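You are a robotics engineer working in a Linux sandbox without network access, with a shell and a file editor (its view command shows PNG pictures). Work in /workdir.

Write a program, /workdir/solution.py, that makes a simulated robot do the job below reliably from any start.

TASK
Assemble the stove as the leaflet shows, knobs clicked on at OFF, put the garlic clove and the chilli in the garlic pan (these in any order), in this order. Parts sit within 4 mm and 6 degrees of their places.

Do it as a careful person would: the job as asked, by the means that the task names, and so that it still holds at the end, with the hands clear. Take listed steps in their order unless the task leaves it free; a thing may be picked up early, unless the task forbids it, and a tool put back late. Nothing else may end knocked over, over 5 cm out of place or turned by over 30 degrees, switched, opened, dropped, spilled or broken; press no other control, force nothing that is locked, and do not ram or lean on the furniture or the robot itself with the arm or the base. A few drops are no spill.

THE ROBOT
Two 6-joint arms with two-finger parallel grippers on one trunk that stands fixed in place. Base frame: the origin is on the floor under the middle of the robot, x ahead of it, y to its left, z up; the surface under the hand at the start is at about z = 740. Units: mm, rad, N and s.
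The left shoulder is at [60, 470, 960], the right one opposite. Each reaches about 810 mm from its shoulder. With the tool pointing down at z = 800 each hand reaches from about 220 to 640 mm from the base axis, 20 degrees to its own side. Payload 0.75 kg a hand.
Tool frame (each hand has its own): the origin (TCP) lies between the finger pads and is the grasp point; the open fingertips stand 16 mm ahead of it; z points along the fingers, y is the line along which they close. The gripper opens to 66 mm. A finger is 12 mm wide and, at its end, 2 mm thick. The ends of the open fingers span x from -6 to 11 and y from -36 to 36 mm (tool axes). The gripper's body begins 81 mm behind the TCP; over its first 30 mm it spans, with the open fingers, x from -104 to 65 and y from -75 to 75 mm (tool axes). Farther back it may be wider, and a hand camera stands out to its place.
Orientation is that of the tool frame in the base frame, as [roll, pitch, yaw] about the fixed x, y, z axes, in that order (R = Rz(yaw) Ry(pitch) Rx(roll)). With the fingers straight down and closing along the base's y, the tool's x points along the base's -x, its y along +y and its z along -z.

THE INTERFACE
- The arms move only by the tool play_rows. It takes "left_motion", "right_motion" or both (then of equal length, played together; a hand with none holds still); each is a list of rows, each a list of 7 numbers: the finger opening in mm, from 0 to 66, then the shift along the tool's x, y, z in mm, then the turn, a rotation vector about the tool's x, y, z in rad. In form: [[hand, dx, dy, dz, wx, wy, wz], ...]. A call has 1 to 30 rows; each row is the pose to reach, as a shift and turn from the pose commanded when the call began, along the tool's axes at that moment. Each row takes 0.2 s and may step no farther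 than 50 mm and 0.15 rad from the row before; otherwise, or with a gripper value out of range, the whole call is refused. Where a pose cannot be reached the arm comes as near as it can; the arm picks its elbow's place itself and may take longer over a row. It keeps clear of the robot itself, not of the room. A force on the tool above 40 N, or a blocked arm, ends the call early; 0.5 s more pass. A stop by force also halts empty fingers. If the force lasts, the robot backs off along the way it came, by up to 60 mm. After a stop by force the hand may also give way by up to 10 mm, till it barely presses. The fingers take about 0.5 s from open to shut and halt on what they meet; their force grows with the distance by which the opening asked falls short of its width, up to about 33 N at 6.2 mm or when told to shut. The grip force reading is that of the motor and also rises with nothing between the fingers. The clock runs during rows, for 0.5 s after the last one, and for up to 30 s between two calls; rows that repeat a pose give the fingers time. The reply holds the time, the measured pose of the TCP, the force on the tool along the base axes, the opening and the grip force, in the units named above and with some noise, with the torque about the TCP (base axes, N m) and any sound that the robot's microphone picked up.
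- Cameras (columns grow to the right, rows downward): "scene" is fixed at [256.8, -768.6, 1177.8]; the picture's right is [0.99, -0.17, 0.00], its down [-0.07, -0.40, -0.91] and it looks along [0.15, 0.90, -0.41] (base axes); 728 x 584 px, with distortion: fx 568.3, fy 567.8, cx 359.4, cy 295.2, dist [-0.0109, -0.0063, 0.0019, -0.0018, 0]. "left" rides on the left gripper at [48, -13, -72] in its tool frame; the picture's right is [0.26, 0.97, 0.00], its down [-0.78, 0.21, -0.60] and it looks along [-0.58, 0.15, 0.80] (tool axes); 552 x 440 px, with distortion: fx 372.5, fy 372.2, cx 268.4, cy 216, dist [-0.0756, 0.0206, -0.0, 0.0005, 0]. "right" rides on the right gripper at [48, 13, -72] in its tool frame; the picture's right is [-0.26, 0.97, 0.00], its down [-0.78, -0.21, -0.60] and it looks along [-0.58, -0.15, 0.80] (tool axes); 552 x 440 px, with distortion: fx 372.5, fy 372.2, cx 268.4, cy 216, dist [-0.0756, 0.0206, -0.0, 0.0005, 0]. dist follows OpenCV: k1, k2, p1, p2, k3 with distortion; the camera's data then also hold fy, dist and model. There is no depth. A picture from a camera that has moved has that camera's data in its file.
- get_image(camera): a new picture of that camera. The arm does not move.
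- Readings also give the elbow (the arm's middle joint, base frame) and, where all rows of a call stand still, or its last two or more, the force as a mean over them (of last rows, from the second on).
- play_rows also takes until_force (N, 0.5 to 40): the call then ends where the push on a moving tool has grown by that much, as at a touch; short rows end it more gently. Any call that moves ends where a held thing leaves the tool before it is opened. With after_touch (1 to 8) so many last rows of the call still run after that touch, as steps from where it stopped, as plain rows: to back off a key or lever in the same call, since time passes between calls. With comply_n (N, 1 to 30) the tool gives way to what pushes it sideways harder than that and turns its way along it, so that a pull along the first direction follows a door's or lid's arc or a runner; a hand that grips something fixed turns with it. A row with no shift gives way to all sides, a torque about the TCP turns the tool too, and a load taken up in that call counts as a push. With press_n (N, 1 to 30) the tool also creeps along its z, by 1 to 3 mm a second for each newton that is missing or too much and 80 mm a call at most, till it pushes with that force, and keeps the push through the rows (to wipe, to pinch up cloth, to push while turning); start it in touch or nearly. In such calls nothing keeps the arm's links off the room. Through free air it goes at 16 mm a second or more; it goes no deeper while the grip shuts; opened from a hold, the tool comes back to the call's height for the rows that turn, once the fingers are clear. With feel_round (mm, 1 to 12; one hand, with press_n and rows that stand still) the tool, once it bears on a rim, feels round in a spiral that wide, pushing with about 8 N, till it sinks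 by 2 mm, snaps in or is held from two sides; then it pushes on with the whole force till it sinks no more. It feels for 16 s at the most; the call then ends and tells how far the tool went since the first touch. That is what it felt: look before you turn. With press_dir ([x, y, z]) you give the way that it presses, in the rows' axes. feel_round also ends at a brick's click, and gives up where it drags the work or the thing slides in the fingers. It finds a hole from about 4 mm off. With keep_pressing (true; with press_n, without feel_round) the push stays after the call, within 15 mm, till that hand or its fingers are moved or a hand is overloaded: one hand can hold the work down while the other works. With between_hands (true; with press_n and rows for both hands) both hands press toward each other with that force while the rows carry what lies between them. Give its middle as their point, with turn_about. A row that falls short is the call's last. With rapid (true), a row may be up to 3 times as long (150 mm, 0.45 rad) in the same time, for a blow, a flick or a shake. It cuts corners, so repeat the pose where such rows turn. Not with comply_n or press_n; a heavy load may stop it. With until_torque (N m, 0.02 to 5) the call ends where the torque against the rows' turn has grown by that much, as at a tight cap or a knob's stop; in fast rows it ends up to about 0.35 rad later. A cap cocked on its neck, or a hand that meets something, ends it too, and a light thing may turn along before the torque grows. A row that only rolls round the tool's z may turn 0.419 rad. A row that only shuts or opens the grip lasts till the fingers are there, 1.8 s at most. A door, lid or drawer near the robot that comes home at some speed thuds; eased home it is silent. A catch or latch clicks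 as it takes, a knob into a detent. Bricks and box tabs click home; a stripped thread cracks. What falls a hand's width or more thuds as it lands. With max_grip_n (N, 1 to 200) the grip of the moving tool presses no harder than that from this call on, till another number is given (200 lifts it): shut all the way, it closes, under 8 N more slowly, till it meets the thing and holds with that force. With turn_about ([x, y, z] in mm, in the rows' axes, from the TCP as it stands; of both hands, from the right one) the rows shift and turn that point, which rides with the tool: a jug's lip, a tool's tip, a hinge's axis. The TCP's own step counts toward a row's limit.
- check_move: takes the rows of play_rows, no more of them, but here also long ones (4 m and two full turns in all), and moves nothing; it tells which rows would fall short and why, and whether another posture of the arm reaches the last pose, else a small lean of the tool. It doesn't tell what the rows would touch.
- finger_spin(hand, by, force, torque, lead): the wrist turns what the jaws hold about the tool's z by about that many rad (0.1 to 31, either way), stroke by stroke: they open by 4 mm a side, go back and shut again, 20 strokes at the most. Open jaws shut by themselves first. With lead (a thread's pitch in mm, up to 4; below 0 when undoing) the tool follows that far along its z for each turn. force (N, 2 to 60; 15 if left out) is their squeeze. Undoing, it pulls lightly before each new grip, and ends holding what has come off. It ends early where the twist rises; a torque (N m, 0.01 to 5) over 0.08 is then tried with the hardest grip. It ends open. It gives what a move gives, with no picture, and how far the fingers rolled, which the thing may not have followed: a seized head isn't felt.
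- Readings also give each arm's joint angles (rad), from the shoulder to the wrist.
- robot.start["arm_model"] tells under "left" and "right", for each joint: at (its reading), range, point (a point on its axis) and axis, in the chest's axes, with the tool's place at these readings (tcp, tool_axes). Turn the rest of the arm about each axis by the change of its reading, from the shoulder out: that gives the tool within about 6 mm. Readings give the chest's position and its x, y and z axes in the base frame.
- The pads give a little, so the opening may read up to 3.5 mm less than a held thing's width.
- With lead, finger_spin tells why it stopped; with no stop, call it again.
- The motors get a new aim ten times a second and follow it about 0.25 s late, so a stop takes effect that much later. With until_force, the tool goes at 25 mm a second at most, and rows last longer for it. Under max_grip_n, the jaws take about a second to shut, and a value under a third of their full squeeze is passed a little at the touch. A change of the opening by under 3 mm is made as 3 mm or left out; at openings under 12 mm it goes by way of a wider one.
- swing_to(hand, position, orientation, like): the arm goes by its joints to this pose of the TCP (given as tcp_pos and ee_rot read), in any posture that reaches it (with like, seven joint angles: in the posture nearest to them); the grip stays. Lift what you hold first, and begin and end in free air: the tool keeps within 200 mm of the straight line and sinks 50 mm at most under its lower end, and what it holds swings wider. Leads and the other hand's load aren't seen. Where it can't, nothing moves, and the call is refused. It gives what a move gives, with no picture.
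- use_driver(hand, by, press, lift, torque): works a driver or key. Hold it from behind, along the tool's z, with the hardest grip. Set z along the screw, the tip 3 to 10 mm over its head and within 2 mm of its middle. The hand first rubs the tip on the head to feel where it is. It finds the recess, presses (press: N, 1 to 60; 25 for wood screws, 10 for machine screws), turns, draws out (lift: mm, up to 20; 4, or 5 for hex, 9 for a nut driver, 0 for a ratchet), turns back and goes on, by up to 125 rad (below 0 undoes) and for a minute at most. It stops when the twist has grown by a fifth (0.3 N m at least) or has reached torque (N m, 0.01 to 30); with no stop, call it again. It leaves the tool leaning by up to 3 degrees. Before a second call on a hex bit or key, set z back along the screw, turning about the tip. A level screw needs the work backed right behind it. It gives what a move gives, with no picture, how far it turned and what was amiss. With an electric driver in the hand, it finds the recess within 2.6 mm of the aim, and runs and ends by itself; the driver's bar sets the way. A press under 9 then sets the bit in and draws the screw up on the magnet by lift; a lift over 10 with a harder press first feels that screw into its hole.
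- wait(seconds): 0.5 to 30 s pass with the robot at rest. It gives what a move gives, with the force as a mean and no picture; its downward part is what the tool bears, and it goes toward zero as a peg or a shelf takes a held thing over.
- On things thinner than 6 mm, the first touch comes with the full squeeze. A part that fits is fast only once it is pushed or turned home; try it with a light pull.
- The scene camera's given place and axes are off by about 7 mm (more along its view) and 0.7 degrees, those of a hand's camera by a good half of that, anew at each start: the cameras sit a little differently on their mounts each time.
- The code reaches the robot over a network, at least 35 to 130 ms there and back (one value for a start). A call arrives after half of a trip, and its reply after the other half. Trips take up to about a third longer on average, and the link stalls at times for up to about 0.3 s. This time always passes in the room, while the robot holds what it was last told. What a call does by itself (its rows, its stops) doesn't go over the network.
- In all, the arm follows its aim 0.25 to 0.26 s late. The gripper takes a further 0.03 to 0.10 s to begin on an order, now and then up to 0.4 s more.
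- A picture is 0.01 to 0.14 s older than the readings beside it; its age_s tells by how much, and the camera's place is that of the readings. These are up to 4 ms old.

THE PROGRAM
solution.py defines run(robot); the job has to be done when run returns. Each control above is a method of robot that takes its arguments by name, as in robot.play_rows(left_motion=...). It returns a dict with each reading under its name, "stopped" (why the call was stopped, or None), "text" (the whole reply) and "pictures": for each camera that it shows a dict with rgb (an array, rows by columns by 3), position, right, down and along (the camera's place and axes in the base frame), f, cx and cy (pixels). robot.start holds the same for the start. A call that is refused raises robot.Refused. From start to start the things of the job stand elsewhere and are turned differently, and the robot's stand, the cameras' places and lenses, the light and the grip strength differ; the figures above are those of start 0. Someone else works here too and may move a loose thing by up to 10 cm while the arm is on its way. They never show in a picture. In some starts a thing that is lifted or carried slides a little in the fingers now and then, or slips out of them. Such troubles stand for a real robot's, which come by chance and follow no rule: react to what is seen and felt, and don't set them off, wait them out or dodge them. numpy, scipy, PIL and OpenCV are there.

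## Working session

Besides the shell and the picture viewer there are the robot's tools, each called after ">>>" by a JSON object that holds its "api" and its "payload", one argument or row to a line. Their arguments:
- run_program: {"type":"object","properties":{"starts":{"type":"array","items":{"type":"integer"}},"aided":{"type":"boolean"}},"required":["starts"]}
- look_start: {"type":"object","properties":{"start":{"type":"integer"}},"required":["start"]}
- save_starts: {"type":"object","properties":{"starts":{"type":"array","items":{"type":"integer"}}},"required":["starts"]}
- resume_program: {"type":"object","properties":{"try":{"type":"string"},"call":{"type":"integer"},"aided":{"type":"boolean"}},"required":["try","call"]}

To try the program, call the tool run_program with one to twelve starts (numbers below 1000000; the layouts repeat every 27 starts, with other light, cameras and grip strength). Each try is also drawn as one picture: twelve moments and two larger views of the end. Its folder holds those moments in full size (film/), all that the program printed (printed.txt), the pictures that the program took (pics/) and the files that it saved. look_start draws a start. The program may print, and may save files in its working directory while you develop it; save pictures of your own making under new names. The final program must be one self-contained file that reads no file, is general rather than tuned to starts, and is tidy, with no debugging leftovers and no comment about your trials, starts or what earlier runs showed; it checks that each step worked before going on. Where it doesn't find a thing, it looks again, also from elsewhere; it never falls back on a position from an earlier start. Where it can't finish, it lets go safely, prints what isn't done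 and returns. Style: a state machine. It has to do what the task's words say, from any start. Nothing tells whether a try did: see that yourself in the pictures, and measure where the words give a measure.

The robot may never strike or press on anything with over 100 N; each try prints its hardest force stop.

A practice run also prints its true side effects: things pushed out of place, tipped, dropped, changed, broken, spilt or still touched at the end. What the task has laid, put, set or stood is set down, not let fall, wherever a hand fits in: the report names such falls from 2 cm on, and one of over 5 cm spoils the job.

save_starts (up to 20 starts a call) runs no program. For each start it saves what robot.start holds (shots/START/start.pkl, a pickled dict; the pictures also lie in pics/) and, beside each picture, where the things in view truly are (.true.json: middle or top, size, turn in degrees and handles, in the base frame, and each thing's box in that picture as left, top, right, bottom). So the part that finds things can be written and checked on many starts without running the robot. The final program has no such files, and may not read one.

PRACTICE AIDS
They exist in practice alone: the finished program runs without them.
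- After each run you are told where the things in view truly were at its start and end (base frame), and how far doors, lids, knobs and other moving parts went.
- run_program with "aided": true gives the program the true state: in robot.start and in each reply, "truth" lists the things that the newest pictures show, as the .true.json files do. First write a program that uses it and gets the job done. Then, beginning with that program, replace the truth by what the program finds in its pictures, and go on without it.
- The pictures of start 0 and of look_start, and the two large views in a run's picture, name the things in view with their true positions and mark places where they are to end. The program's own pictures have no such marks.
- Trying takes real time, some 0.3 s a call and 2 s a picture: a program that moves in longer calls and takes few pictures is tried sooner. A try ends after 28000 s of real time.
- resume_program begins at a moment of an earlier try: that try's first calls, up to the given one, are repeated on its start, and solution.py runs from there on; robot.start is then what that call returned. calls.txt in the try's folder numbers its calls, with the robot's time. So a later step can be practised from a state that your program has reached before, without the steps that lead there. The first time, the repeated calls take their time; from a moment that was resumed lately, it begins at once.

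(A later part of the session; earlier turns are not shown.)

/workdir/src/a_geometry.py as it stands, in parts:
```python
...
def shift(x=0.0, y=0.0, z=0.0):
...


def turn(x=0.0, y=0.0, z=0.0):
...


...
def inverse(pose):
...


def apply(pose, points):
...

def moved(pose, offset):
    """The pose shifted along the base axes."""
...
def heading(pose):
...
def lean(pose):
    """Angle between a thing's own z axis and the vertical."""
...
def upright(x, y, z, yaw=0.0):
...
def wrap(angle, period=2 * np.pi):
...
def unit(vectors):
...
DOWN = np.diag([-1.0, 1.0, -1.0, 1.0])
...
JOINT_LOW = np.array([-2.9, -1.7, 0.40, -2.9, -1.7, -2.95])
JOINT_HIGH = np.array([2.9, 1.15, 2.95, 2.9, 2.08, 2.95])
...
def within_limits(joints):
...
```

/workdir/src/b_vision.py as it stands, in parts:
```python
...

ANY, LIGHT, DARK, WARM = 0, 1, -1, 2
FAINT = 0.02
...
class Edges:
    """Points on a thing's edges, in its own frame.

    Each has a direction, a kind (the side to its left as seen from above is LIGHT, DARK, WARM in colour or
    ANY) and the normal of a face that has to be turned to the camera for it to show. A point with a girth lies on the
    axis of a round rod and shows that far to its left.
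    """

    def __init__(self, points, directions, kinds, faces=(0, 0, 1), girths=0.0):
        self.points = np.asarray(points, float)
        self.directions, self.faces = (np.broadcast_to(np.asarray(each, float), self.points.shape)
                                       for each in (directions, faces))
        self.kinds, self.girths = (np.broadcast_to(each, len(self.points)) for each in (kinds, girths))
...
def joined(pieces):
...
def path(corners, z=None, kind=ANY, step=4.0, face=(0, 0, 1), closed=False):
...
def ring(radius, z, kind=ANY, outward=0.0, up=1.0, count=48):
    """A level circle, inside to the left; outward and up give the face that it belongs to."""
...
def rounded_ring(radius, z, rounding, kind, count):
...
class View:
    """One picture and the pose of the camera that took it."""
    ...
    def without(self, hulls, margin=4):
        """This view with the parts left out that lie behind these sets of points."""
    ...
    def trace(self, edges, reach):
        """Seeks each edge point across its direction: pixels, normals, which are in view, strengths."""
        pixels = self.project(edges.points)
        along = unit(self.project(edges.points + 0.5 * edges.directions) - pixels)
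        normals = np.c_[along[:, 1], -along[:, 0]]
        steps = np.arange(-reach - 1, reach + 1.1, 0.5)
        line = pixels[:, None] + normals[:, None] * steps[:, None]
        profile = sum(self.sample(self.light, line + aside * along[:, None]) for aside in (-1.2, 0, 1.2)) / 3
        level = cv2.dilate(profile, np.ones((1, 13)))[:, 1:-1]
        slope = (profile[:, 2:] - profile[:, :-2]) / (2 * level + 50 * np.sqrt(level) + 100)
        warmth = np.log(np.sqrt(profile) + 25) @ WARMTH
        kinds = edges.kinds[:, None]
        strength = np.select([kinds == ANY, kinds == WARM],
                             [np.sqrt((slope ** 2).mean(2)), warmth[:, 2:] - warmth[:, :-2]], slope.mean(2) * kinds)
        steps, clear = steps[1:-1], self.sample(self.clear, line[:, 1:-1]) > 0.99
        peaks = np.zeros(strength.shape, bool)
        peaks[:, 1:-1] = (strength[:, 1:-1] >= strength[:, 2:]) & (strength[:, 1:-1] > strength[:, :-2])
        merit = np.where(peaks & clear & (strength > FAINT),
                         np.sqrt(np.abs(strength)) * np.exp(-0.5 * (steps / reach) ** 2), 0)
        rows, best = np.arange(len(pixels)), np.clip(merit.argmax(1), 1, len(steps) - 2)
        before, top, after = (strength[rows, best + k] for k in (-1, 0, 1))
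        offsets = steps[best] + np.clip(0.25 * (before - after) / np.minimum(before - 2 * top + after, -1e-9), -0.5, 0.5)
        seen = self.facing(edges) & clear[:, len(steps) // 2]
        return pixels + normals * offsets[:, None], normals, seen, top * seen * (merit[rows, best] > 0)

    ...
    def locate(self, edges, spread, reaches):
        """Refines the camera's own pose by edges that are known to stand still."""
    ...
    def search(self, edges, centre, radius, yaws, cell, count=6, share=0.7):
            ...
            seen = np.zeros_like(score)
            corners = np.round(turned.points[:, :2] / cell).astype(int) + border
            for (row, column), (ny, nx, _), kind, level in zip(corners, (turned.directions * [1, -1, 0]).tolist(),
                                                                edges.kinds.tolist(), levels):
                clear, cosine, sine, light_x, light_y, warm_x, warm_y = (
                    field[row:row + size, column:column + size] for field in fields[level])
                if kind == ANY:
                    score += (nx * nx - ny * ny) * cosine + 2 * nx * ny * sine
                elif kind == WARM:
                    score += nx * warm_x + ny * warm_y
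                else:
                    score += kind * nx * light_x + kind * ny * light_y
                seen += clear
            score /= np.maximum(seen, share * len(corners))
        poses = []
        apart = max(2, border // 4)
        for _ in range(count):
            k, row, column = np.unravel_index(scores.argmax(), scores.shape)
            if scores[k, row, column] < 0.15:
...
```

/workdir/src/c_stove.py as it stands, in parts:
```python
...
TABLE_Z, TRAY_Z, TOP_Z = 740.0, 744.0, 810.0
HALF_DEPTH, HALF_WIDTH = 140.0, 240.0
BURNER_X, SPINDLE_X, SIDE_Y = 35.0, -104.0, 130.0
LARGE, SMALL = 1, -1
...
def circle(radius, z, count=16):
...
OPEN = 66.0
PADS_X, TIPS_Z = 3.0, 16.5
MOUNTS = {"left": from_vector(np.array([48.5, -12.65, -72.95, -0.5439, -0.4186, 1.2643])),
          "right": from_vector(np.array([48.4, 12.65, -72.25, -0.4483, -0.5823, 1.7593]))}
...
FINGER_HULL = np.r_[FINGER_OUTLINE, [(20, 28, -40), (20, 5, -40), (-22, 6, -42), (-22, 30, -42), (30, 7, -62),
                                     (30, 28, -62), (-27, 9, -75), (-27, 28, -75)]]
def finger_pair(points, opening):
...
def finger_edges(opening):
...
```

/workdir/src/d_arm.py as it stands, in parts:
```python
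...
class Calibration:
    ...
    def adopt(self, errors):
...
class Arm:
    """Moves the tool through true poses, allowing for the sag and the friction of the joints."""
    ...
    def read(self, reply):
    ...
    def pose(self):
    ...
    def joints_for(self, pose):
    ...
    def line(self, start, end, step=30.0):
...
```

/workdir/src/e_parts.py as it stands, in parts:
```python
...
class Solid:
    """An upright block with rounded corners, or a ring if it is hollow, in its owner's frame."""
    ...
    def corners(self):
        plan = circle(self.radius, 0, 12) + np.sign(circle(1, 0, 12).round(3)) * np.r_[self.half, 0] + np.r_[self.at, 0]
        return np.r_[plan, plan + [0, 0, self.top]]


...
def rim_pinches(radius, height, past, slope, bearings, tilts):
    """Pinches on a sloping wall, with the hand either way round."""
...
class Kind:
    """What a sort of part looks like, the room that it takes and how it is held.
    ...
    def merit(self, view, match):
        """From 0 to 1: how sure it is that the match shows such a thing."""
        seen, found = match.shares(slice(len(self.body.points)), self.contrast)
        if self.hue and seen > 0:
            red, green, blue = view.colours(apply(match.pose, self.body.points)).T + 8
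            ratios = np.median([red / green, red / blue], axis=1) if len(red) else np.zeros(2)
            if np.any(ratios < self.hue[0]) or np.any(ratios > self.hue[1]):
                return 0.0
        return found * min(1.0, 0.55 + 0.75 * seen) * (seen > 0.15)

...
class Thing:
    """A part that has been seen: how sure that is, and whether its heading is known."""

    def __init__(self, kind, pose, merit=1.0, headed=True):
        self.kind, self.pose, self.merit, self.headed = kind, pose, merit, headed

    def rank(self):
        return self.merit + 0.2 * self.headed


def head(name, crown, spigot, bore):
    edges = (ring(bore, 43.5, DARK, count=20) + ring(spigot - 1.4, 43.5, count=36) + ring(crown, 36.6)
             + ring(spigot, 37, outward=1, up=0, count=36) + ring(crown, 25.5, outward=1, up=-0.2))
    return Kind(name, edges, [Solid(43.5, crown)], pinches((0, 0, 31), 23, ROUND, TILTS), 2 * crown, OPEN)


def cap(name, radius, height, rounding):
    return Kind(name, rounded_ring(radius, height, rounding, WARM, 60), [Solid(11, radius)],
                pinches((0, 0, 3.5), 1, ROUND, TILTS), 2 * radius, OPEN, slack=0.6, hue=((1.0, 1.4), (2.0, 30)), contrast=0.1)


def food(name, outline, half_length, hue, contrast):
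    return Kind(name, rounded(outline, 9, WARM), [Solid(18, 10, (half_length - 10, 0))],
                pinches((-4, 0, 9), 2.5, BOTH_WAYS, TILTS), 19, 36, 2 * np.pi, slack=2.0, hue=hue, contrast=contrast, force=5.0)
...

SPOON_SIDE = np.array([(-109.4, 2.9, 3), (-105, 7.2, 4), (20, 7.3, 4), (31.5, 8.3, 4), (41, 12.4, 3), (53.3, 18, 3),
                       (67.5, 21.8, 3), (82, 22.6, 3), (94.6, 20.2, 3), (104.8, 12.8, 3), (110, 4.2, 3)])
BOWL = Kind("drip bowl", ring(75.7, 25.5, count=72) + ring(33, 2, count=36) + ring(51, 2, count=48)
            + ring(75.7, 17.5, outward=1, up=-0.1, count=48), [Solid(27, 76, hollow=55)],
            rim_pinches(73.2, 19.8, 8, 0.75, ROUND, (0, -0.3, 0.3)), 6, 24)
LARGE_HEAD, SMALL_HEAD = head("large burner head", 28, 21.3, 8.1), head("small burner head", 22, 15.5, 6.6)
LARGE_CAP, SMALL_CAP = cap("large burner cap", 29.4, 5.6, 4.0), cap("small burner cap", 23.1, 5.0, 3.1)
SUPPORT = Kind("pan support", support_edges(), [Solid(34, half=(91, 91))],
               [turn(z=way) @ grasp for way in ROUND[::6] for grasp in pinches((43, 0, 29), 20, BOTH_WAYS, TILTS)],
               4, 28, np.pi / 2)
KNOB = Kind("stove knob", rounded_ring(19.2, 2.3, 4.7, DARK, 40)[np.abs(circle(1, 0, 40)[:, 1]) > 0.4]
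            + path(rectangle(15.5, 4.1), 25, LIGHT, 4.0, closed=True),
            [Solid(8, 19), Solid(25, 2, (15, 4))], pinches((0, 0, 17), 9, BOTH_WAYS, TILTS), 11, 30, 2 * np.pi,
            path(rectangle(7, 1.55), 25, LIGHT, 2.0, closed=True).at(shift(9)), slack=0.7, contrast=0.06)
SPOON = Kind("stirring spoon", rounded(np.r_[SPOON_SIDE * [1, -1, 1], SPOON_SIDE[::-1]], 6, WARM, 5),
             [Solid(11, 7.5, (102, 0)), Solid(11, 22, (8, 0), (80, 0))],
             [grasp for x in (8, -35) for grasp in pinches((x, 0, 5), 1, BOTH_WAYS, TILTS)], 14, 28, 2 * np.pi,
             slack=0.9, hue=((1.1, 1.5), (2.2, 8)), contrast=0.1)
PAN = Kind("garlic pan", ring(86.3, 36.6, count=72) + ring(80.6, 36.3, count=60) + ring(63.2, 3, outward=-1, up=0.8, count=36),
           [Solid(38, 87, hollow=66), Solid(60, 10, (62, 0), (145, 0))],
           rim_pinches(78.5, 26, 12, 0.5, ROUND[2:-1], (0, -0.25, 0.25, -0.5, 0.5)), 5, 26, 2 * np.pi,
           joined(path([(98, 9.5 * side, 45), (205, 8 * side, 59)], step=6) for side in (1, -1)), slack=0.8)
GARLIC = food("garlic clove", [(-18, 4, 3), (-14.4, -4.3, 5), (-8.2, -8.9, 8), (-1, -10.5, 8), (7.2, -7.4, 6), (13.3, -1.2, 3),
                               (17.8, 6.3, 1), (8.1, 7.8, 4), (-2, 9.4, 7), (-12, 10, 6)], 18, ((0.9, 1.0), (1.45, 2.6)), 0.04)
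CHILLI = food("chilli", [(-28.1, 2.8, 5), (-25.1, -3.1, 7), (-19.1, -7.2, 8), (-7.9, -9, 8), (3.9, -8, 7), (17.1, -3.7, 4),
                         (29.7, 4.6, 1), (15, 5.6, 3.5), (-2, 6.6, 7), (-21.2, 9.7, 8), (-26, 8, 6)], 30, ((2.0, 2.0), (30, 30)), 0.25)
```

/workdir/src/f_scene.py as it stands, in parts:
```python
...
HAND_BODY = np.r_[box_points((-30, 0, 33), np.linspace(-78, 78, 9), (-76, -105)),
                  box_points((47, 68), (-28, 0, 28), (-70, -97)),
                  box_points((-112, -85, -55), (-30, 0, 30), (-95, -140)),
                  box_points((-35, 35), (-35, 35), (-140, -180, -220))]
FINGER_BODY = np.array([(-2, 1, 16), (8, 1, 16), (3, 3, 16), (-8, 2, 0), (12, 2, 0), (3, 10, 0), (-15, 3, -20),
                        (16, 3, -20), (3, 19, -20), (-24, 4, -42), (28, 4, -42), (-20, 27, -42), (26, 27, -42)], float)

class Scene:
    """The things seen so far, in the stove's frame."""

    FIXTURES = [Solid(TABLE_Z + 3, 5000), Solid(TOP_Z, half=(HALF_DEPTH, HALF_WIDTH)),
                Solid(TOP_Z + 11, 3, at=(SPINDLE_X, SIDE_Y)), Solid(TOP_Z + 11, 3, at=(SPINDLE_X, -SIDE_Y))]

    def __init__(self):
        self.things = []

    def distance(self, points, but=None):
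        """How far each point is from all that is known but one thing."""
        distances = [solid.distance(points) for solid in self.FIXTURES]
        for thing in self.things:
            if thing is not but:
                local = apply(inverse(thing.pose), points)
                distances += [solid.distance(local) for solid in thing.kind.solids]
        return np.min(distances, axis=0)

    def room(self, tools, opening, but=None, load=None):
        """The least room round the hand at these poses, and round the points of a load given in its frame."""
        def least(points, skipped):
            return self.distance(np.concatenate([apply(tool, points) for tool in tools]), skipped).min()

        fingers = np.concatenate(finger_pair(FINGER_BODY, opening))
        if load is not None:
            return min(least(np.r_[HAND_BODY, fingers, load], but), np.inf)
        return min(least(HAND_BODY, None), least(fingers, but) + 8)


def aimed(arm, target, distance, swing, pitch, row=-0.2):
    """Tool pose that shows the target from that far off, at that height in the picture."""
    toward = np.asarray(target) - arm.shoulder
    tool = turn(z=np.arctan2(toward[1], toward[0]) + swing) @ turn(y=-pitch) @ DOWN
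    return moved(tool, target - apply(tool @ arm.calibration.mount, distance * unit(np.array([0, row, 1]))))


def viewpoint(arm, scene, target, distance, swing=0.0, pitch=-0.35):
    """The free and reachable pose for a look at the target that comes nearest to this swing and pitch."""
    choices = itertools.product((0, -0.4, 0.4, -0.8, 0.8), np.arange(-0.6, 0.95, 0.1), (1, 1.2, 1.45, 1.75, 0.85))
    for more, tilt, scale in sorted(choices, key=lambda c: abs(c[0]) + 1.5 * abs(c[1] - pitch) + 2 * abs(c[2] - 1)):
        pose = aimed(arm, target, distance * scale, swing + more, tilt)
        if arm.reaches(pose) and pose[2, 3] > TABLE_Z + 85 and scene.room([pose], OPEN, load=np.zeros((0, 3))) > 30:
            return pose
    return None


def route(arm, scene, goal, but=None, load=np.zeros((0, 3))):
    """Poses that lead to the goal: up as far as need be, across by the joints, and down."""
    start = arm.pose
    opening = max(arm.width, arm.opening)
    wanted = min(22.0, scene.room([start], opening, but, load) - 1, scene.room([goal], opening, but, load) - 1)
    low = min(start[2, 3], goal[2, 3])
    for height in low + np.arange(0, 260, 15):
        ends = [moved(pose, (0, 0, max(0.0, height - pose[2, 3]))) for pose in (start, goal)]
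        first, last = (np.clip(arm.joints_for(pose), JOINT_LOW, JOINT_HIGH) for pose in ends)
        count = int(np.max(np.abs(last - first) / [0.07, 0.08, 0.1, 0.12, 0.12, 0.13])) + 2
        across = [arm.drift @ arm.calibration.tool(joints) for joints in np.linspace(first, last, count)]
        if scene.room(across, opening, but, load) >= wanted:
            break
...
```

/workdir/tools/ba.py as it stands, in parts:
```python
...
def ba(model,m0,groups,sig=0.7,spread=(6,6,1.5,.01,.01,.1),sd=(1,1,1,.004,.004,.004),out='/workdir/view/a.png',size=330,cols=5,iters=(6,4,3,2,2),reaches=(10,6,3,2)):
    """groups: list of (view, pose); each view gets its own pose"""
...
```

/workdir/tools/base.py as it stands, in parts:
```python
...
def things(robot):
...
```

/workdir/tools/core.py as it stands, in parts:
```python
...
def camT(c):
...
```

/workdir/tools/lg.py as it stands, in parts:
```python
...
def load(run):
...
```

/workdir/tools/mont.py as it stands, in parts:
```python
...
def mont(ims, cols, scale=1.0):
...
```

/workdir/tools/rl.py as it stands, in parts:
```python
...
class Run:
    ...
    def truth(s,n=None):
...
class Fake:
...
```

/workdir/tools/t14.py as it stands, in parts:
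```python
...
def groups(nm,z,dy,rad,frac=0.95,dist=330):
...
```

View /workdir/view/a.png

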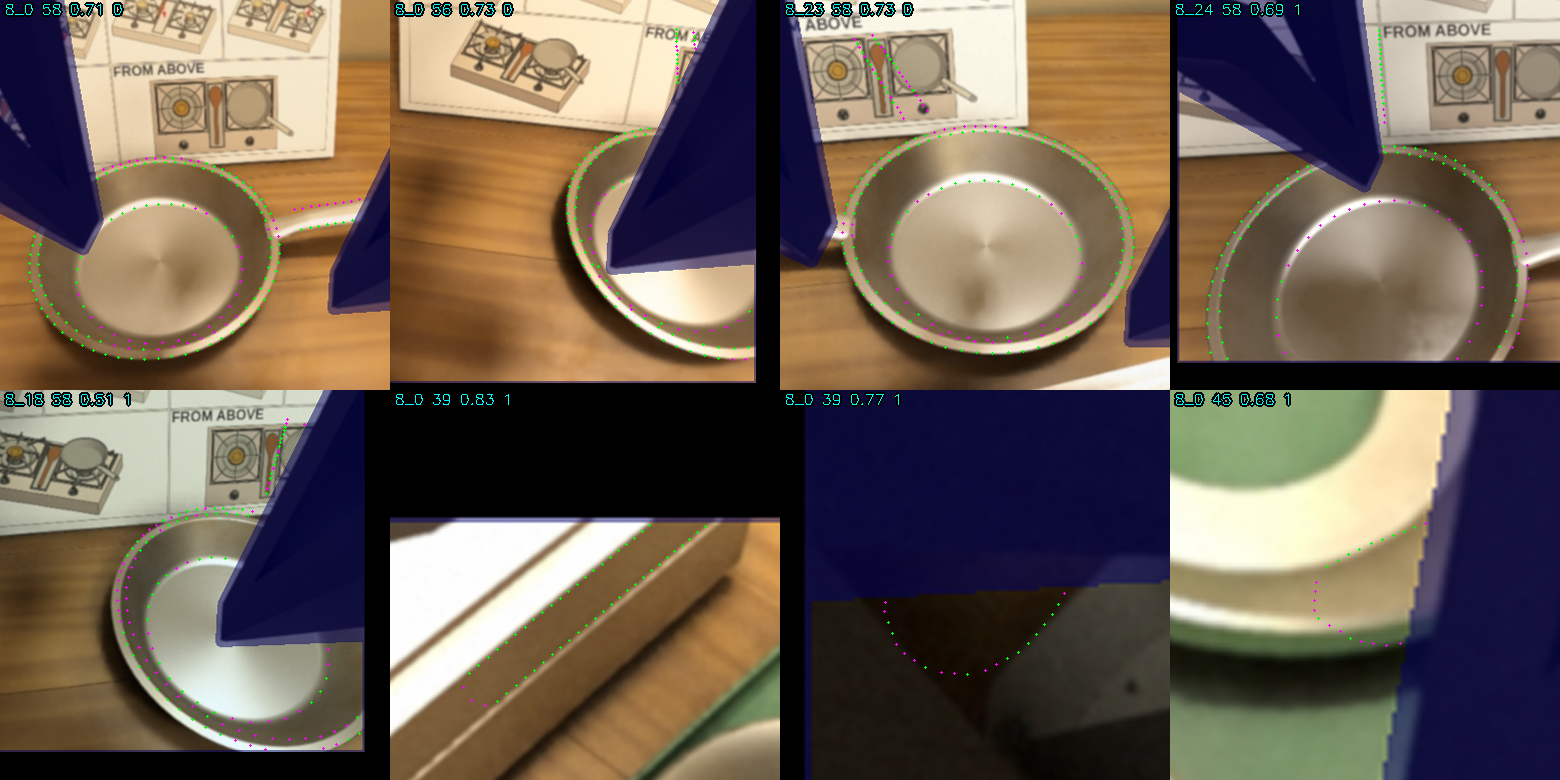

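```bash
cd /workdir && python3 - <<'E'
s=open('src/b_vision.py').read()
s=s.replace("ANY, LIGHT, DARK, WARM = 0, 1, -1, 2","ANY, LIGHT, DARK, WARM, COLD = 0, 1, -1, 2, -2")
s=s.replace("is LIGHT, DARK, WARM in colour or\n    ANY)","is LIGHT, DARK, WARM, COLD or\n    ANY)")
s=s.replace("""        strength = np.select([kinds == ANY, kinds == WARM],
                             [np.sqrt((slope ** 2).mean(2)), warmth[:, 2:] - warmth[:, :-2]], slope.mean(2) * kinds)
""","""        signed = np.sign(kinds) * np.where(np.abs(kinds) == WARM, warmth[:, 2:] - warmth[:, :-2], slope.mean(2))
        strength = np.where(kinds == ANY, np.sqrt((slope ** 2).mean(2)), signed)
""")
s=s.replace("""                elif kind == WARM:
                    score += nx * warm_x + ny * warm_y
""","""                elif abs(kind) == WARM:
                    score += kind / WARM * nx * warm_x + kind / WARM * ny * warm_y
""")
open('src/b_vision.py','w').write(s)
E
cd tools; cat > t17.py <<'E'
from t14 import *
C=pickle.load(open('/workdir/view/s6.pkl','rb'))
def vw(e):
    v=View(e['pic'],camT(e['ct'])); w=View(e['pic'],MOUNTS[e['side']]); m=w.locate(finger_edges(66),[3.5,2,4,.004,.004,.004],(35,25,16,8,4,2)); w.pose=m.pose; v.clear=w.without(finger_pair(FINGER_HULL,66)).clear; return v
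G=groups('pan',740.5,0,np.r_[circle(80,36),[(x,0,50) for x in range(100,210,8)]],0.45,420)
G+=[(vw(C[k]),upright(712,257,740.5,np.radians(-91))) for k in range(7,12) if 'ct' in C[k] and C[k]['tag']=='pan']
XS=(97,125,160,205)
def pan(m):
    r,h,g,ri,hi,rf,hf,gh=m[:8]; w=m[8:12]; z=m[12:16]; H=[]
    for s in (1,-1):
        for k in range(3):
            a,b=np.array([XS[k],s*(w[k]-gh),z[k]]),np.array([XS[k+1],s*(w[k+1]-gh),z[k+1]]); t=(np.arange(6)[:,None]+.5)/6; H.append(Edges(a+(b-a)*t,-s*unit(b-a),COLD,girths=-gh))
    return rounded_ring(r,h,g,ANY,72)+ring(ri,hi,count=60)+ring(rf,hf,LIGHT,outward=-1,up=0.45,count=36)+joined(H)
m,i=ba(pan,[86.3,36,.5,80.6,36.3,63.2,3,2.5,7,7,8,8.5,42,50,54,57],G,2,spread=(6,6,2,.005,.005,.1),size=380,reaches=(12,8,5,3),iters=(8,6,4,3,2))
cv2.imwrite('/workdir/view/a.png',mont(i[:8],4))
E
python3 t17.py
```

```text
model [85.85, 34.23, -0.12, 80.8, 33.66, 61.24, 5.95, 3.13, 7.22, 8.44, 9.68, 8.93, 40.27, 46.73, 52.68, 60.35]
  0.80 0.82 [-1.1 -2.  -2. ] [-1. -1. -6.];  0.29 1.00 [-0.7  1.8 -1.7] [ 3. -1.  1.];  0.87 0.87 [-1.3  2.6 -1.1] [ 0. -1. -1.];  0.51 0.87 [ 2.7 -3.5 -0.5] [ -1.  -3. -32.];  0.80 0.81 [-0.6 -0.8  1. ] [-1.  0. -1.];  0.77 0.78 [-0.5 -0.6  0.8] [ -0.   2. -20.];  0.71 0.80 [-0.2 -1.2  0.7] [ -3.   1. -24.];  1.00 0.86 [-0.4  0.9  0.9] [-2.  3. -6.];
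```

View /workdir/view/a.png

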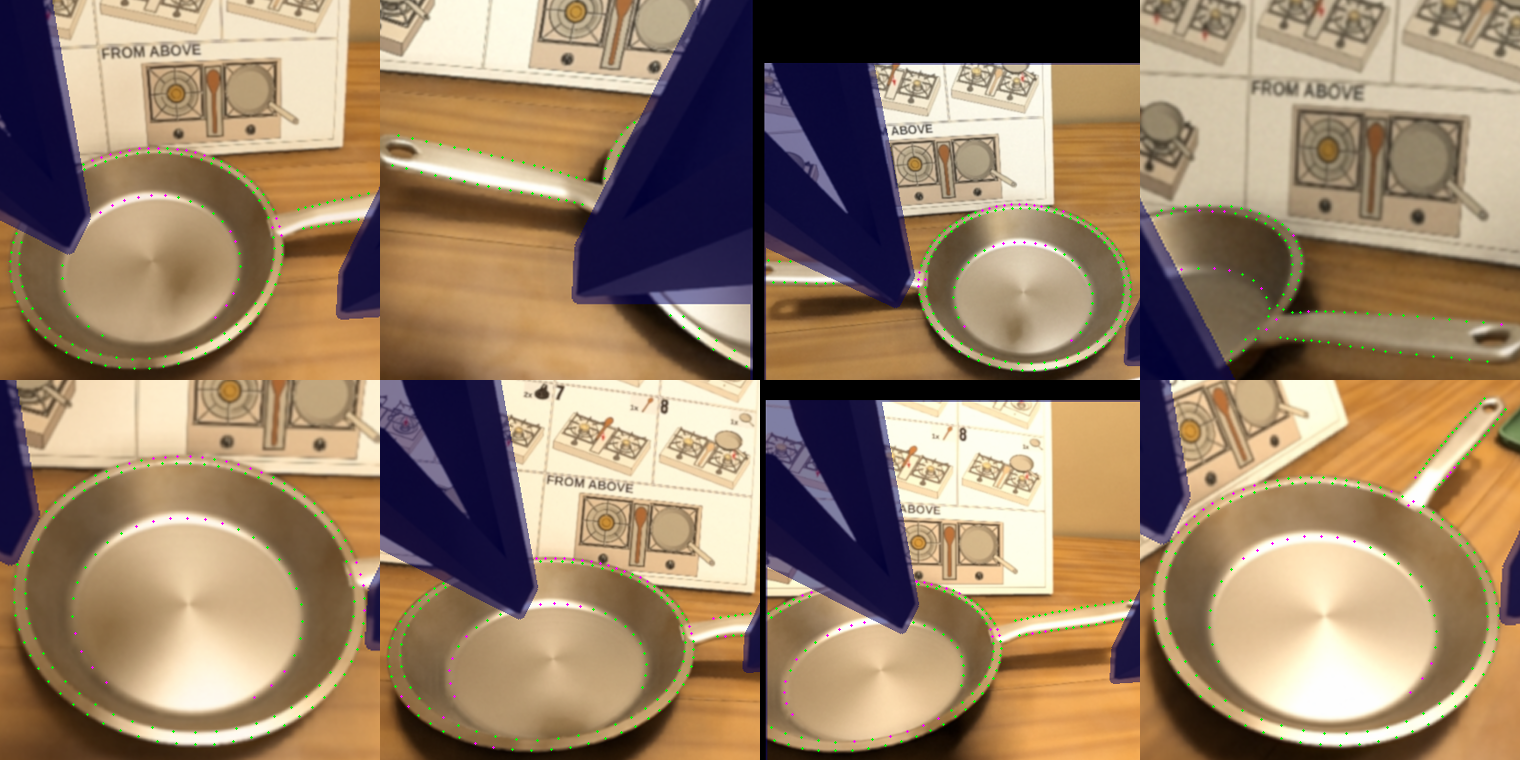

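```bash
cd /workdir && python3 - <<'E'
s=open('src/e_parts.py').read()
a=s.index('PAN = Kind'); b=s.index('GARLIC = food')
s=s[:a]+'''PAN = Kind("garlic pan", ring(85.9, 35.3, count=72) + ring(80.8, 35, count=60),
           [Solid(38, 87, hollow=66), Solid(61, 10, (62, 0), (145, 0))],
           rim_pinches(78.5, 25, 12, 0.5, ROUND[2:-1], (0, -0.25, 0.25, -0.5, 0.5)), 5, 26, 2 * np.pi,
           handle_edges(), slack=0.8)
'''+s[b:]
s=s.replace('''SPOON_SIDE = np''','''def handle_edges():
    core = np.array([(97, 4.1, 41), (125, 5.3, 47.2), (160, 6.5, 53), (205, 5.8, 60)])
    sides = path(core[::-1], step=6) + path(core * [1, -1, 1], step=6)
    return Edges(sides.points, sides.directions, COLD, girths=-3.1)


SPOON_SIDE = np''')
s=s.replace("found * min(1.0, 0.55 + 0.75 * seen)","found * min(1.0, 0.5 + 0.65 * seen)")
s=s.replace("(-35","(-60").replace("for x in (8, -35)","for x in (8, -25, -60)")
s=s.replace('''        plan = circle(self.radius, 0, 12) + np.sign(circle(1, 0, 12).round(3)) * np.r_[self.half, 0] + np.r_[self.at, 0]
        return np.r_[plan, plan + [0, 0, self.top]]
''','''        ways = apply(turn(z=np.pi / 16), circle(1, 0))
        plan = ways * self.radius + np.sign(ways) * np.r_[self.half, 0] + np.r_[self.at, 0]
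        if self.half.any():
            plan = path(plan, step=25, closed=True).points
        return np.r_[plan, plan + [0, 0, self.top]]
''')
s=s.replace('''    def rank(self):
        return self.merit + 0.2 * self.headed
''','''    def rank(self):
        return self.merit + 0.2 * self.headed

    def distance(self, points):
        local = apply(inverse(self.pose), points)
        return np.min([solid.distance(local) for solid in self.kind.solids], axis=0)

    def hulls(self):
        return [apply(self.pose, solid.corners()) for solid in self.kind.solids]

    def clashes(self, other):
        """Whether the two claim the same place."""
        here, there = self.pose[:3, 3], other.pose[:3, 3]
        middles = np.array([here + [0, 0, 9], there + [0, 0, 9]])
        return abs(here[2] - there[2]) < 10 and min(np.linalg.norm(here - there) - 18, other.distance(middles)[0],
                                                    self.distance(middles)[1]) < 0
''')
s=s.replace("self.kind, self.pose, self.merit, self.headed = kind, pose, merit, headed\n","self.kind, self.pose, self.merit, self.headed = kind, pose, merit, headed\n        self.step = None\n")
s=s.replace('how sure that is, and whether its heading is known.','how sure that is, whether its heading is known and which step it serves.')
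open('src/e_parts.py','w').write(s)

s=open('src/f_scene.py').read()
a=s.index('class Scene:'); b=s.index('def aimed'); c=s.index('def route')
s=s[:a]+'''def on_stove(point):
    return abs(point[0]) < HALF_DEPTH and abs(point[1]) < HALF_WIDTH


class Scene:
    """The things seen so far, in the stove's frame."""

    BODY = Solid(TOP_Z, half=(HALF_DEPTH, HALF_WIDTH))
    SPINDLE = Solid(TOP_Z + 11, 3, at=(SPINDLE_X, SIDE_Y))

    def __init__(self):
        self.things = []

    def add(self, new):
        """Takes a thing in unless a surer one holds its place."""
        rivals = [thing for thing in self.things if thing.clashes(new)]
        if all(thing.step is None and thing.rank() < new.rank() for thing in rivals):
            self.things = [thing for thing in self.things if thing not in rivals] + [new]

    def distance(self, points, but=None):
        """How far each point is from the table, the stove and all known things but one."""
        folded = np.c_[points[:, 0], np.abs(points[:, 1]), points[:, 2]]
        in_well = np.linalg.norm(folded[:, :2] - [BURNER_X, SIDE_Y], axis=1) < 55
        distances = [points[:, 2] - TABLE_Z - 1, self.BODY.distance(points) + 20 * in_well, self.SPINDLE.distance(folded)]
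        low, high = points.min(0) - 40, points.max(0) + 40
        for thing in self.things:
            middle, size = thing.pose[:3, 3], thing.kind.radius + thing.kind.height
            if thing is not but and np.all(middle + size > low) and np.all(middle - size < high):
                distances.append(thing.distance(points))
        return np.min(distances, axis=0)

    def room(self, tools, points, but=None):
        """The least room round these points of the tool frame at any of these poses."""
        return self.distance(np.concatenate([apply(tool, points) for tool in tools]), but).min()


def fingers(opening):
    return np.concatenate(finger_pair(FINGER_BODY, opening))


def hand(opening):
    return np.r_[HAND_BODY, fingers(opening)]


'''+s[b:c].replace("scene.room([pose], OPEN, load=np.zeros((0, 3)))","scene.room([pose], hand(OPEN))")+'''def route(arm, scene, goal, load=None, pace=1.0):
    """Poses that lead to the goal: up as far as need be, across by the joints, and down."""
    start, points = arm.pose, hand(max(arm.width, arm.opening))
    if load:
        points = np.r_[points, apply(inverse(start) @ load.pose, load.kind.corners)]
    best, most = None, -np.inf
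    for height in min(start[2, 3], goal[2, 3]) + np.arange(0, 260, 12):
        ends = [moved(pose, (0, 0, max(0.0, height - pose[2, 3]))) for pose in (start, goal)]
        first, last = (np.clip(arm.joints_for(pose), JOINT_LOW, JOINT_HIGH) for pose in ends)
        count = int(np.max(np.abs(last - first) / [0.07, 0.08, 0.1, 0.12, 0.12, 0.13]) / pace) + 2
        across = [arm.drift @ arm.calibration.tool(joints) for joints in np.linspace(first, last, count)]
        room = scene.room(across, points, load)
        if room > most:
            best, most = across, room
        if room >= 22:
            break
    return arm.line(start, best[0], 22 * pace)[:-1] + best + arm.line(best[-1], goal, 20 * pace)
'''
open('src/f_scene.py','w').write(s)
E
cat > src/h_plan.py <<'E'


# ---------------------------------------------------------------- the leaflet's steps, and who carries what

class Place:
    """Where a part is set down. It engages from the height entry on; it is let go at the height gap, or in touch."""

    def __init__(self, pose, entry=0.0, gap=None, clicks=False, tolerance=3.0, angle=0.075):
        self.pose, self.entry, self.gap, self.clicks = pose, entry, gap, clicks
        self.tolerance, self.angle = tolerance, angle

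    def equals(self, kind):
        """All poses of such a part that count as this one."""
        period = kind.period or ROUND[1]
        return [self.pose @ turn(z=yaw) for yaw in np.arange(0, 2 * np.pi - 0.01, period)]

    def holds(self, thing):
        twist = wrap(heading(thing.pose) - heading(self.pose), thing.kind.period) if thing.kind.period else 0.0
        return (np.linalg.norm(thing.pose[:3, 3] - self.pose[:3, 3]) < self.tolerance
                and np.hypot(twist, lean(thing.pose)) < self.angle)


class Step:
    """One part to be brought to one of its places, if need be by way of a depot that both arms reach."""

    def __init__(self, name, kind, places, depots=()):
        self.name, self.kind, self.places, self.depots = name, kind, places, depots
        self.thing, self.done, self.tries = None, False, 0


HEAD_Z, BOWL_Z, CAP_Z, GRATE_Z = 783.0, 793.0, 820.0, 844.0


def loose(x, y, z, yaws=(0.0,), gap=None):
    return [Place(upright(x, y, z, yaw), gap=gap, tolerance=14.0, angle=np.inf) for yaw in yaws]


def leaflet():
    """The steps in their order. The food is laid ready on the stove before the pan's handle bars the way."""
    def burner(side, z, yaw=0.0):
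        return upright(BURNER_X, side * SIDE_Y, z, yaw)

    sides = {LARGE: "large", SMALL: "small"}
    panel = loose(-102, -195, TOP_Z)
    steps = [Step(f"drip bowl in the {name} well", BOWL, [Place(burner(side, BOWL_Z), 17, gap=9)],
                  loose(-112, -203, TOP_Z)) for side, name in sides.items()]
    steps += [Step(f"{kind.name} on its jet", kind, [Place(burner(side, HEAD_Z), TOP_Z - HEAD_Z)], panel)
              for side, kind in ((LARGE, LARGE_HEAD), (SMALL, SMALL_HEAD))]
    steps += [Step(f"{kind.name} on its head", kind, [Place(burner(side, CAP_Z), 7)], panel)
              for side, kind in ((LARGE, LARGE_CAP), (SMALL, SMALL_CAP))]
    steps += [Step(f"pan support over the {name} burner", SUPPORT, [Place(burner(side, TOP_Z), 6)])
              for side, name in sides.items()]
    steps += [Step(f"knob on the {name} burner's spindle", KNOB,
                   [Place(upright(SPINDLE_X, side * SIDE_Y, TOP_Z + 1), 10, clicks=True)],
                   loose(-102, -200, TOP_Z, ROUND)) for side, name in sides.items()]
    steps.append(Step("spoon in its rest", SPOON, [Place(upright(0, 0, TOP_Z + 2), 7)],
                      loose(-30, -160, GRATE_Z, [np.pi / 2])))
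    steps += [Step(f"{kind.name} laid ready", kind, loose(x, y, TOP_Z, (yaw, yaw + np.pi), gap=1.0))
              for kind, x, y, yaw in ((GARLIC, -118, -180, 0.5), (CHILLI, -100, -218, 0.3))]
    steps.append(Step("pan on the small burner", PAN, [Place(burner(SMALL, GRATE_Z, np.radians(-125)))],
                      loose(BURNER_X, -SIDE_Y, GRATE_Z, ROUND)))
    steps += [Step(f"{kind.name} in the pan", kind,
                   [Place(burner(SMALL, GRATE_Z + 3, yaw) @ shift(0, aside), gap=1.0, tolerance=30.0, angle=np.inf)
                    for yaw in ROUND for aside in (-22, 22)])
              for kind in (GARLIC, CHILLI)]
    return steps


BACK = 45.0


class Move:
    """An arm, its grasp in the thing's frame, and the place and pose that it brings the thing to."""

    def __init__(self, cost, arm, grasp, place, goal):
        self.cost, self.arm, self.grasp, self.place, self.goal = cost, arm, grasp, place, goal


def effort(arm, scene, thing, pose, grasp):
    """How awkward it is to hold the thing so at this pose; infinite if the arm can't."""
    tool = pose @ grasp
    tools = [tool, tool @ shift(z=-BACK / 2), tool @ shift(z=-BACK)]
    postures = np.array([arm.joints_for(each) for each in (tool, tools[-1], moved(tool, (0, 0, BACK)))])
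    if not all(within_limits(joints) for joints in postures) or np.ptp(postures[:, 5]) > 2:
        return np.inf
    there = Thing(thing.kind, pose)
    body = min(scene.room(tools, HAND_BODY, thing), there.distance(apply(tool, HAND_BODY)).min())
    tips = scene.room(tools, fingers(thing.kind.gape), thing)
    if body < 7 or tips < 0:
        return np.inf
    margin = np.minimum(postures - JOINT_LOW, JOINT_HIGH - postures).min()
    return (lean(tool @ DOWN) + 0.06 / (margin + 0.06) + 0.08 * np.abs(postures[0, [3, 5]]).sum() + 8 / body
            + 0.004 * np.linalg.norm(grasp[:2, 3]) * (thing.kind is SPOON))


def best_move(arm, scene, thing, start, places):
    """The least awkward way for this arm to bring the thing from start to one of the places, or None."""
    picks = sorted(((effort(arm, scene, thing, start, grasp), k) for k, grasp in enumerate(thing.kind.grasps)))
    goals = [(place, goal) for place in places for goal in place.equals(thing.kind)
             if scene.room([goal], thing.kind.corners + [0, 0, 4], thing) > 0 or len(places) == 1]
    best = None
    for rank, (cost, k) in enumerate(picks):
        if cost == np.inf or best and (cost > best.cost - 0.2 or rank * len(goals) > 250):
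            break
        grasp = thing.kind.grasps[k]
        for place, goal in goals:
            total = cost + effort(arm, scene, thing, goal, grasp)
            if total < (best.cost if best else np.inf):
                best = Move(total, arm, grasp, place, goal)
    return best


def plan(arms, scene, step):
    """The next move for the step: straight to its place, or to a depot from which the left arm goes on."""
    thing = step.thing
    exact = step.places[0].angle < np.inf
    moves = [best_move(arm, scene, thing, thing.pose, step.places) for arm in arms if arm.side == "left" or not exact]
    if not any(moves):
        for depot in step.depots:
            onward = best_move(arms[0], scene, thing, depot.pose, step.places)
            for arm in arms if onward else ():
                move = best_move(arm, scene, thing, thing.pose, [depot])
                if move:
                    move.cost += onward.cost
                    moves.append(move)
    return min(filter(None, moves), key=lambda move: move.cost, default=None)
E
cat > tools/tp.py <<'E'
from rl import *
from lay import truth
import time
KN={k.name:k for k in (BOWL,LARGE_HEAD,SMALL_HEAD,LARGE_CAP,SMALL_CAP,KNOB,SPOON,GARLIC,CHILLI,SUPPORT)}; KN['pan']=PAN
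def setup(st):
    t=truth(st); b=t['table stove body'][0]; S=upright(b[0],b[1],0,np.radians(b[3]+90)); scene=Scene()
    arms=[Arm(Fake(st),s) for s in ('left','right')]
    for a in arms: a.calibration.origin=inverse(S); a.calibration.adopt(a.calibration.errors)
    for k,l in t.items():
        if k in KN:
            K=KN[k]
            for p in l: scene.things.append(Thing(K,inverse(S)@upright(p[0],p[1],752 if K is SPOON else 740.5 if K is PAN else 744,np.radians(p[3]+(90 if K in (KNOB,SPOON) else 0)))))
    return arms,scene
if __name__=='__main__':
  for st in eval(sys.argv[1]):
    arms,scene=setup(st); out=[]; t0=time.time()
    for step in leaflet():
        c=[t for t in scene.things if t.kind is step.kind and (t.step is None or t.kind in (GARLIC,CHILLI))]
        if not c: out.append('-'); continue
        step.thing=t=c[0]; t.step=step; s=''
        for i in range(3):
            m=plan(arms,scene,step)
            if not m: s+='XXX'; t.pose=step.places[0].pose; break
            s+='%s%.1f/%d'%(m.arm.side[0].upper(),m.cost,np.degrees(lean(t.pose@m.grasp@DOWN))); t.pose=m.goal
            if m.place in step.places: break
        out.append(s)
    print(st,'%.0fs'%(time.time()-t0),' '.join(out),flush=True)
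E
cd tools; python3 tp.py "[0,18,23,24]"
```

```text
0 11s XXX XXX L0.7/0 R2.2/25L0.5/0 R1.7/8L0.4/0 L1.5/17 L0.5/0 L0.5/0 R1.8/8L0.5/0 R1.9/8L0.5/0 R3.0/25L0.7/0 R1.5/17 R1.2/8 L2.2/28 L1.6/8 L2.3/17
18 9s XXX XXX R1.2/0L0.8/0 R1.6/0L0.9/8 R1.0/0L0.6/0 R1.3/0L0.9/0 L0.5/0 L0.6/0 R1.4/0L0.9/0 R1.5/0L1.0/0 R1.4/0L0.8/0 R0.5/0 R0.5/0 L2.0/28 R1.8/8 R2.5/17
23 32s XXX XXX L0.5/0 R2.5/33L0.4/0 R2.2/25L0.4/0 L1.0/8 L0.6/0 L0.5/0 R2.4/25L0.6/0 R2.4/25L0.6/0 XXX R2.4/33 R2.2/25 L5.0/28L1.6/28 L1.6/8 L2.3/17
24 14s XXX XXX L0.6/0 R1.8/17L0.4/0 R1.5/8L0.4/0 L1.2/17 L0.5/0 L0.5/0 R1.6/8L0.5/0 R1.6/8L0.5/0 R2.5/17L0.7/0 R1.5/17 R1.0/0 L1.8/28 L1.5/8 L2.3/17
```

```bash
cd /workdir && python3 - <<'E'
s=open('src/h_plan.py').read()
s=s.replace("17, gap=9)","17, gap=13)")
s=s.replace("total = cost + effort(arm, scene, thing, goal, grasp)","total = cost + effort(arm, scene, thing, moved(goal, (0, 0, place.gap or 0)), grasp)")
s=s.replace("loose(-30, -160, GRATE_Z, [np.pi / 2])","loose(-30, -160, GRATE_Z, [np.pi / 2])")
open('src/h_plan.py','w').write(s)
s=open('src/e_parts.py').read()
s=s.replace("(0, -0.3, 0.3)), 6, 24)","(0, -0.3, 0.3)), 6, 16)").replace("for x in (8, -25, -60)","for x in (8, -25, -55, -80)")
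open('src/e_parts.py','w').write(s)
s=open('src/c_stove.py').read()
s=s.replace("3.0, 16.5","3.0, 14.0"); open('src/c_stove.py','w').write(s)
s=open('src/f_scene.py').read()
s=s.replace("[(-2, 1, 16), (8, 1, 16), (3, 3, 16),","[(-2, 1, 14), (8, 1, 14), (3, 3, 14),"); open('src/f_scene.py','w').write(s)
E
cd tools; (python3 tp.py "range(0,27,2)" > /tmp/a.txt &  python3 tp.py "range(1,27,2)" > /tmp/b.txt; wait); cat /tmp/a.txt /tmp/b.txt | sort -n
```

```text
0 7s R5.3/45L2.3/42 L4.0/45 L0.7/0 R2.2/25L0.5/0 R1.7/8L0.4/0 L1.5/17 L0.5/0 L0.5/0 R1.8/8L0.5/0 R1.9/8L0.5/0 R2.7/17L0.7/0 R1.5/17 R1.3/8 L2.2/28 L1.6/8 XXX
1 9s R5.4/45L2.4/42 R4.9/42L2.4/42 L2.9/25 R2.0/17L0.6/0 R0.9/0L0.4/0 R1.0/0L0.6/0 L0.5/0 L0.5/0 R1.1/0L0.6/0 R1.3/0L0.7/0 R1.6/0L0.8/0 R0.6/0 R0.7/0 L2.3/31 L1.7/8 XXX
2 10s R5.2/45L2.3/42 R4.9/42L2.4/42 L1.1/8 R1.5/8L0.5/0 R0.9/0L0.4/0 L1.9/25 L0.5/0 L0.5/0 R1.2/0L0.5/0 R1.2/0L0.5/0 R1.8/0L0.8/0 R0.7/0 R0.7/0 L1.8/28 L1.6/8 XXX
3 8s R5.2/45L2.3/42 R4.9/42L2.4/42 L1.0/8 R1.5/8L0.5/0 R1.0/0L0.4/0 L1.8/25 L0.4/0 L0.5/0 R1.2/0L0.5/0 R1.3/0L0.5/0 R1.9/0L0.8/0 R0.8/0 R0.7/0 L2.2/31 L1.6/8 XXX
4 20s R5.4/45L2.4/42 L4.0/45 L0.7/0 R2.4/25L0.5/0 R1.7/17L0.4/0 L1.6/17 L0.5/0 L0.5/0 R1.9/17L0.6/0 R2.0/17L0.6/0 R2.8/17L0.8/0 R1.6/17 R1.4/8 XXX L1.7/8 XXX
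5 8s R5.4/45L2.4/42 L4.0/45 L0.7/0 R2.4/25L0.5/0 R1.7/17L0.4/0 L1.6/17 L0.5/0 L0.5/0 R1.9/17L0.6/0 R2.0/17L0.6/0 R3.2/25L0.8/0 R1.6/17 R1.5/17 L2.8/31 L1.7/8 XXX
6 9s R5.2/45L2.3/42 R4.9/42L2.4/42 L1.0/8 R1.6/8L0.5/0 R1.0/0L0.4/0 L1.9/25 L0.5/0 L0.5/0 R1.2/0L0.5/0 R1.3/0L0.5/0 R2.0/0L0.8/0 R0.7/0 R0.7/0 L2.0/28 L1.6/8 XXX
7 9s R5.3/45L2.3/42 L3.7/45 L0.7/0 R2.1/25L0.4/0 R1.7/8L0.4/0 L1.4/17 L0.5/0 L0.5/0 R1.7/8L0.5/0 R1.8/8L0.5/0 R2.4/8L0.7/0 R1.7/17 R1.3/8 L2.1/28 L1.6/8 XXX
8 9s R5.3/45L2.3/42 R4.8/42L2.4/42 L0.7/0 R2.3/25L0.5/0 R1.6/8L0.4/0 L1.5/17 L0.5/0 L0.5/0 R1.6/8L0.6/0 R1.7/8L0.6/0 R2.7/17L0.8/0 R1.4/8 R1.2/8 L2.0/28 L1.6/8 XXX
9 8s R5.4/42L2.4/42 L4.2/45 L0.7/0 R2.4/25L0.5/0 R1.8/8L0.4/0 L1.7/25 L0.5/0 L0.5/0 R1.8/8L0.5/0 R1.9/8L0.6/0 R3.1/25L0.8/0 R1.5/17 R1.3/8 L2.4/31 L1.7/8 XXX
10 8s R5.3/45L2.3/42 L3.2/42 L0.5/0 R2.1/25L0.4/0 L2.7/33 L0.8/0 L0.5/0 L0.5/0 R2.1/17L0.6/0 R2.1/17L0.5/0 R3.1/17L0.7/0 R2.1/25 R1.7/17 L2.2/31 L1.6/8 XXX
11 7s R5.4/45L2.4/42 L4.5/45 L0.7/0 R2.4/25L0.5/0 R1.6/8L0.4/0 L1.6/17 L0.5/0 L0.5/0 R1.6/8L0.6/0 R1.7/8L0.6/0 R2.6/8L0.7/0 R1.5/17 R1.2/8 L2.3/28 L1.6/8 XXX
12 12s R5.2/45L2.3/42 R4.9/42L2.4/42 L1.1/8 R1.5/8L0.5/0 R0.9/0L0.4/0 L2.0/25 L0.5/0 L0.5/0 R1.2/0L0.6/0 R1.2/0L0.5/0 R1.6/0L0.8/0 R0.6/0 R0.7/0 L1.8/28 L1.6/8 XXX
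13 10s R5.3/45L2.4/42 R4.9/42L2.4/42 L2.5/25 R2.0/17L0.7/0 R1.0/0L0.5/0 R1.2/0L0.7/0 L0.5/0 L0.6/0 R1.2/0L0.7/0 R1.3/0L0.7/0 R1.9/0L0.8/0 R0.6/0 R0.7/0 L2.8/31 L1.8/8 XXX
14 12s R5.3/45L2.3/42 R4.8/42L2.4/42 L0.8/0 R2.2/25L0.5/0 R1.5/8L0.4/0 L1.7/25 L0.5/0 L0.5/0 R1.6/8L0.6/0 R1.6/8L0.6/0 R2.4/8L0.7/0 R1.4/8 R1.2/8 L2.2/31 L1.6/8 XXX
15 23s R5.4/45L2.4/42 R4.9/42L2.4/42 L1.1/8 R2.3/25L0.5/0 R2.1/8L0.4/0 L2.1/33 L0.6/0 L0.5/0 R1.9/17L0.6/0 R2.0/17L0.6/0 R2.8/17L0.8/0 R1.5/17 R1.3/8 XXX L1.7/8 XXX
16 13s R5.3/45L2.4/42 R4.9/42L2.4/42 L1.0/8 R1.6/8L0.5/0 R0.9/0L0.4/0 L2.0/25 L0.5/0 L0.5/0 R1.2/0L0.5/0 R1.3/0L0.6/0 R2.0/0L0.8/0 R0.7/0 R0.7/0 L2.2/31 L1.7/8 XXX
17 10s R5.4/45L2.4/42 L4.1/45 L0.8/0 R2.2/25L0.5/0 R2.0/17L0.4/0 L1.6/25 L0.6/0 L0.5/0 R2.0/17L0.6/0 R2.0/17L0.6/0 R3.2/25L0.7/0 R1.9/25 R1.5/17 L2.8/31 L1.6/8 XXX
18 13s R5.3/45L2.4/42 R4.9/42L2.4/42 R1.2/0L0.8/0 R1.6/0L0.9/8 R1.0/0L0.6/0 R1.3/0L0.9/0 L0.5/0 L0.6/0 R1.4/0L0.9/0 R1.5/0L1.0/0 R1.4/0L0.8/0 R0.5/0 R0.5/0 L2.0/28 R1.8/8 XXX
19 8s R5.3/45L2.4/42 L4.3/45 L0.7/0 R2.2/25L0.5/0 R1.7/8L0.4/0 L1.5/17 L0.5/0 L0.5/0 R1.7/8L0.6/0 R1.8/8L0.6/0 R2.7/17L0.7/0 R1.5/17 R1.2/8 L2.3/28 L1.6/8 XXX
20 14s R5.3/45L2.4/42 R4.9/42L2.4/42 L1.9/17 R1.4/0L0.6/0 R0.9/0L0.5/0 R1.1/0L0.6/0 L0.5/0 L0.6/0 R1.2/0L0.7/0 R1.3/0L0.7/0 R1.5/0L0.8/0 R0.6/0 R0.6/0 L2.5/31 L1.8/8 XXX
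21 11s R5.4/45L2.4/42 R4.9/42L2.4/42 L2.5/25 R1.9/17L0.5/0 R0.9/0L0.4/0 R1.0/0L0.5/0 L0.5/0 L0.5/0 R1.1/0L0.5/0 R1.3/0L0.6/0 R1.7/0L0.8/0 R0.6/0 R0.7/0 L2.2/31 L1.7/8 XXX
22 9s R5.3/45L2.3/42 L4.0/45 L0.7/0 R2.3/25L0.5/0 R1.8/8L0.4/0 L1.5/17 L0.6/0 L0.5/0 R1.8/8L0.6/0 R1.9/8L0.6/0 R2.8/17L0.7/0 R1.5/17 R1.3/8 L2.0/28 L1.6/8 XXX
23 27s R5.4/45L2.3/42 L3.4/45 L0.6/0 R2.6/33L0.5/0 R2.3/25L0.4/0 L1.0/8 L0.7/0 L0.5/0 R2.5/25L0.6/0 R2.4/25L0.6/0 R4.0/33L0.7/0 R2.5/33 R2.3/33 XXX L1.6/8 XXX
24 10s R5.3/45L2.3/42 L3.5/45 L0.6/0 R1.8/17L0.4/0 R1.5/8L0.4/0 L1.3/17 L0.5/0 L0.5/0 R1.6/8L0.5/0 R1.6/8L0.5/0 R2.3/8L0.7/0 R1.5/17 R1.0/0 L1.8/28 L1.5/8 XXX
25 12s R5.3/45L2.4/42 R4.9/42L2.4/42 L2.1/17 R2.0/17L0.6/0 R0.9/0L0.4/0 R1.0/0L0.5/0 L0.5/0 L0.6/0 R1.1/0L0.5/0 R1.3/0L0.6/0 R1.8/0L0.8/0 R0.6/0 R0.7/0 L2.3/28 L1.7/8 XXX
26 10s R5.3/45L2.3/42 L3.9/45 L0.7/0 R2.2/25L0.5/0 R1.7/17L0.4/0 L1.5/17 L0.6/0 L0.5/0 R1.9/17L0.6/0 R2.0/17L0.6/0 R2.9/17L0.7/0 R1.7/17 R1.5/17 L2.2/28 L1.6/8 XXX
```

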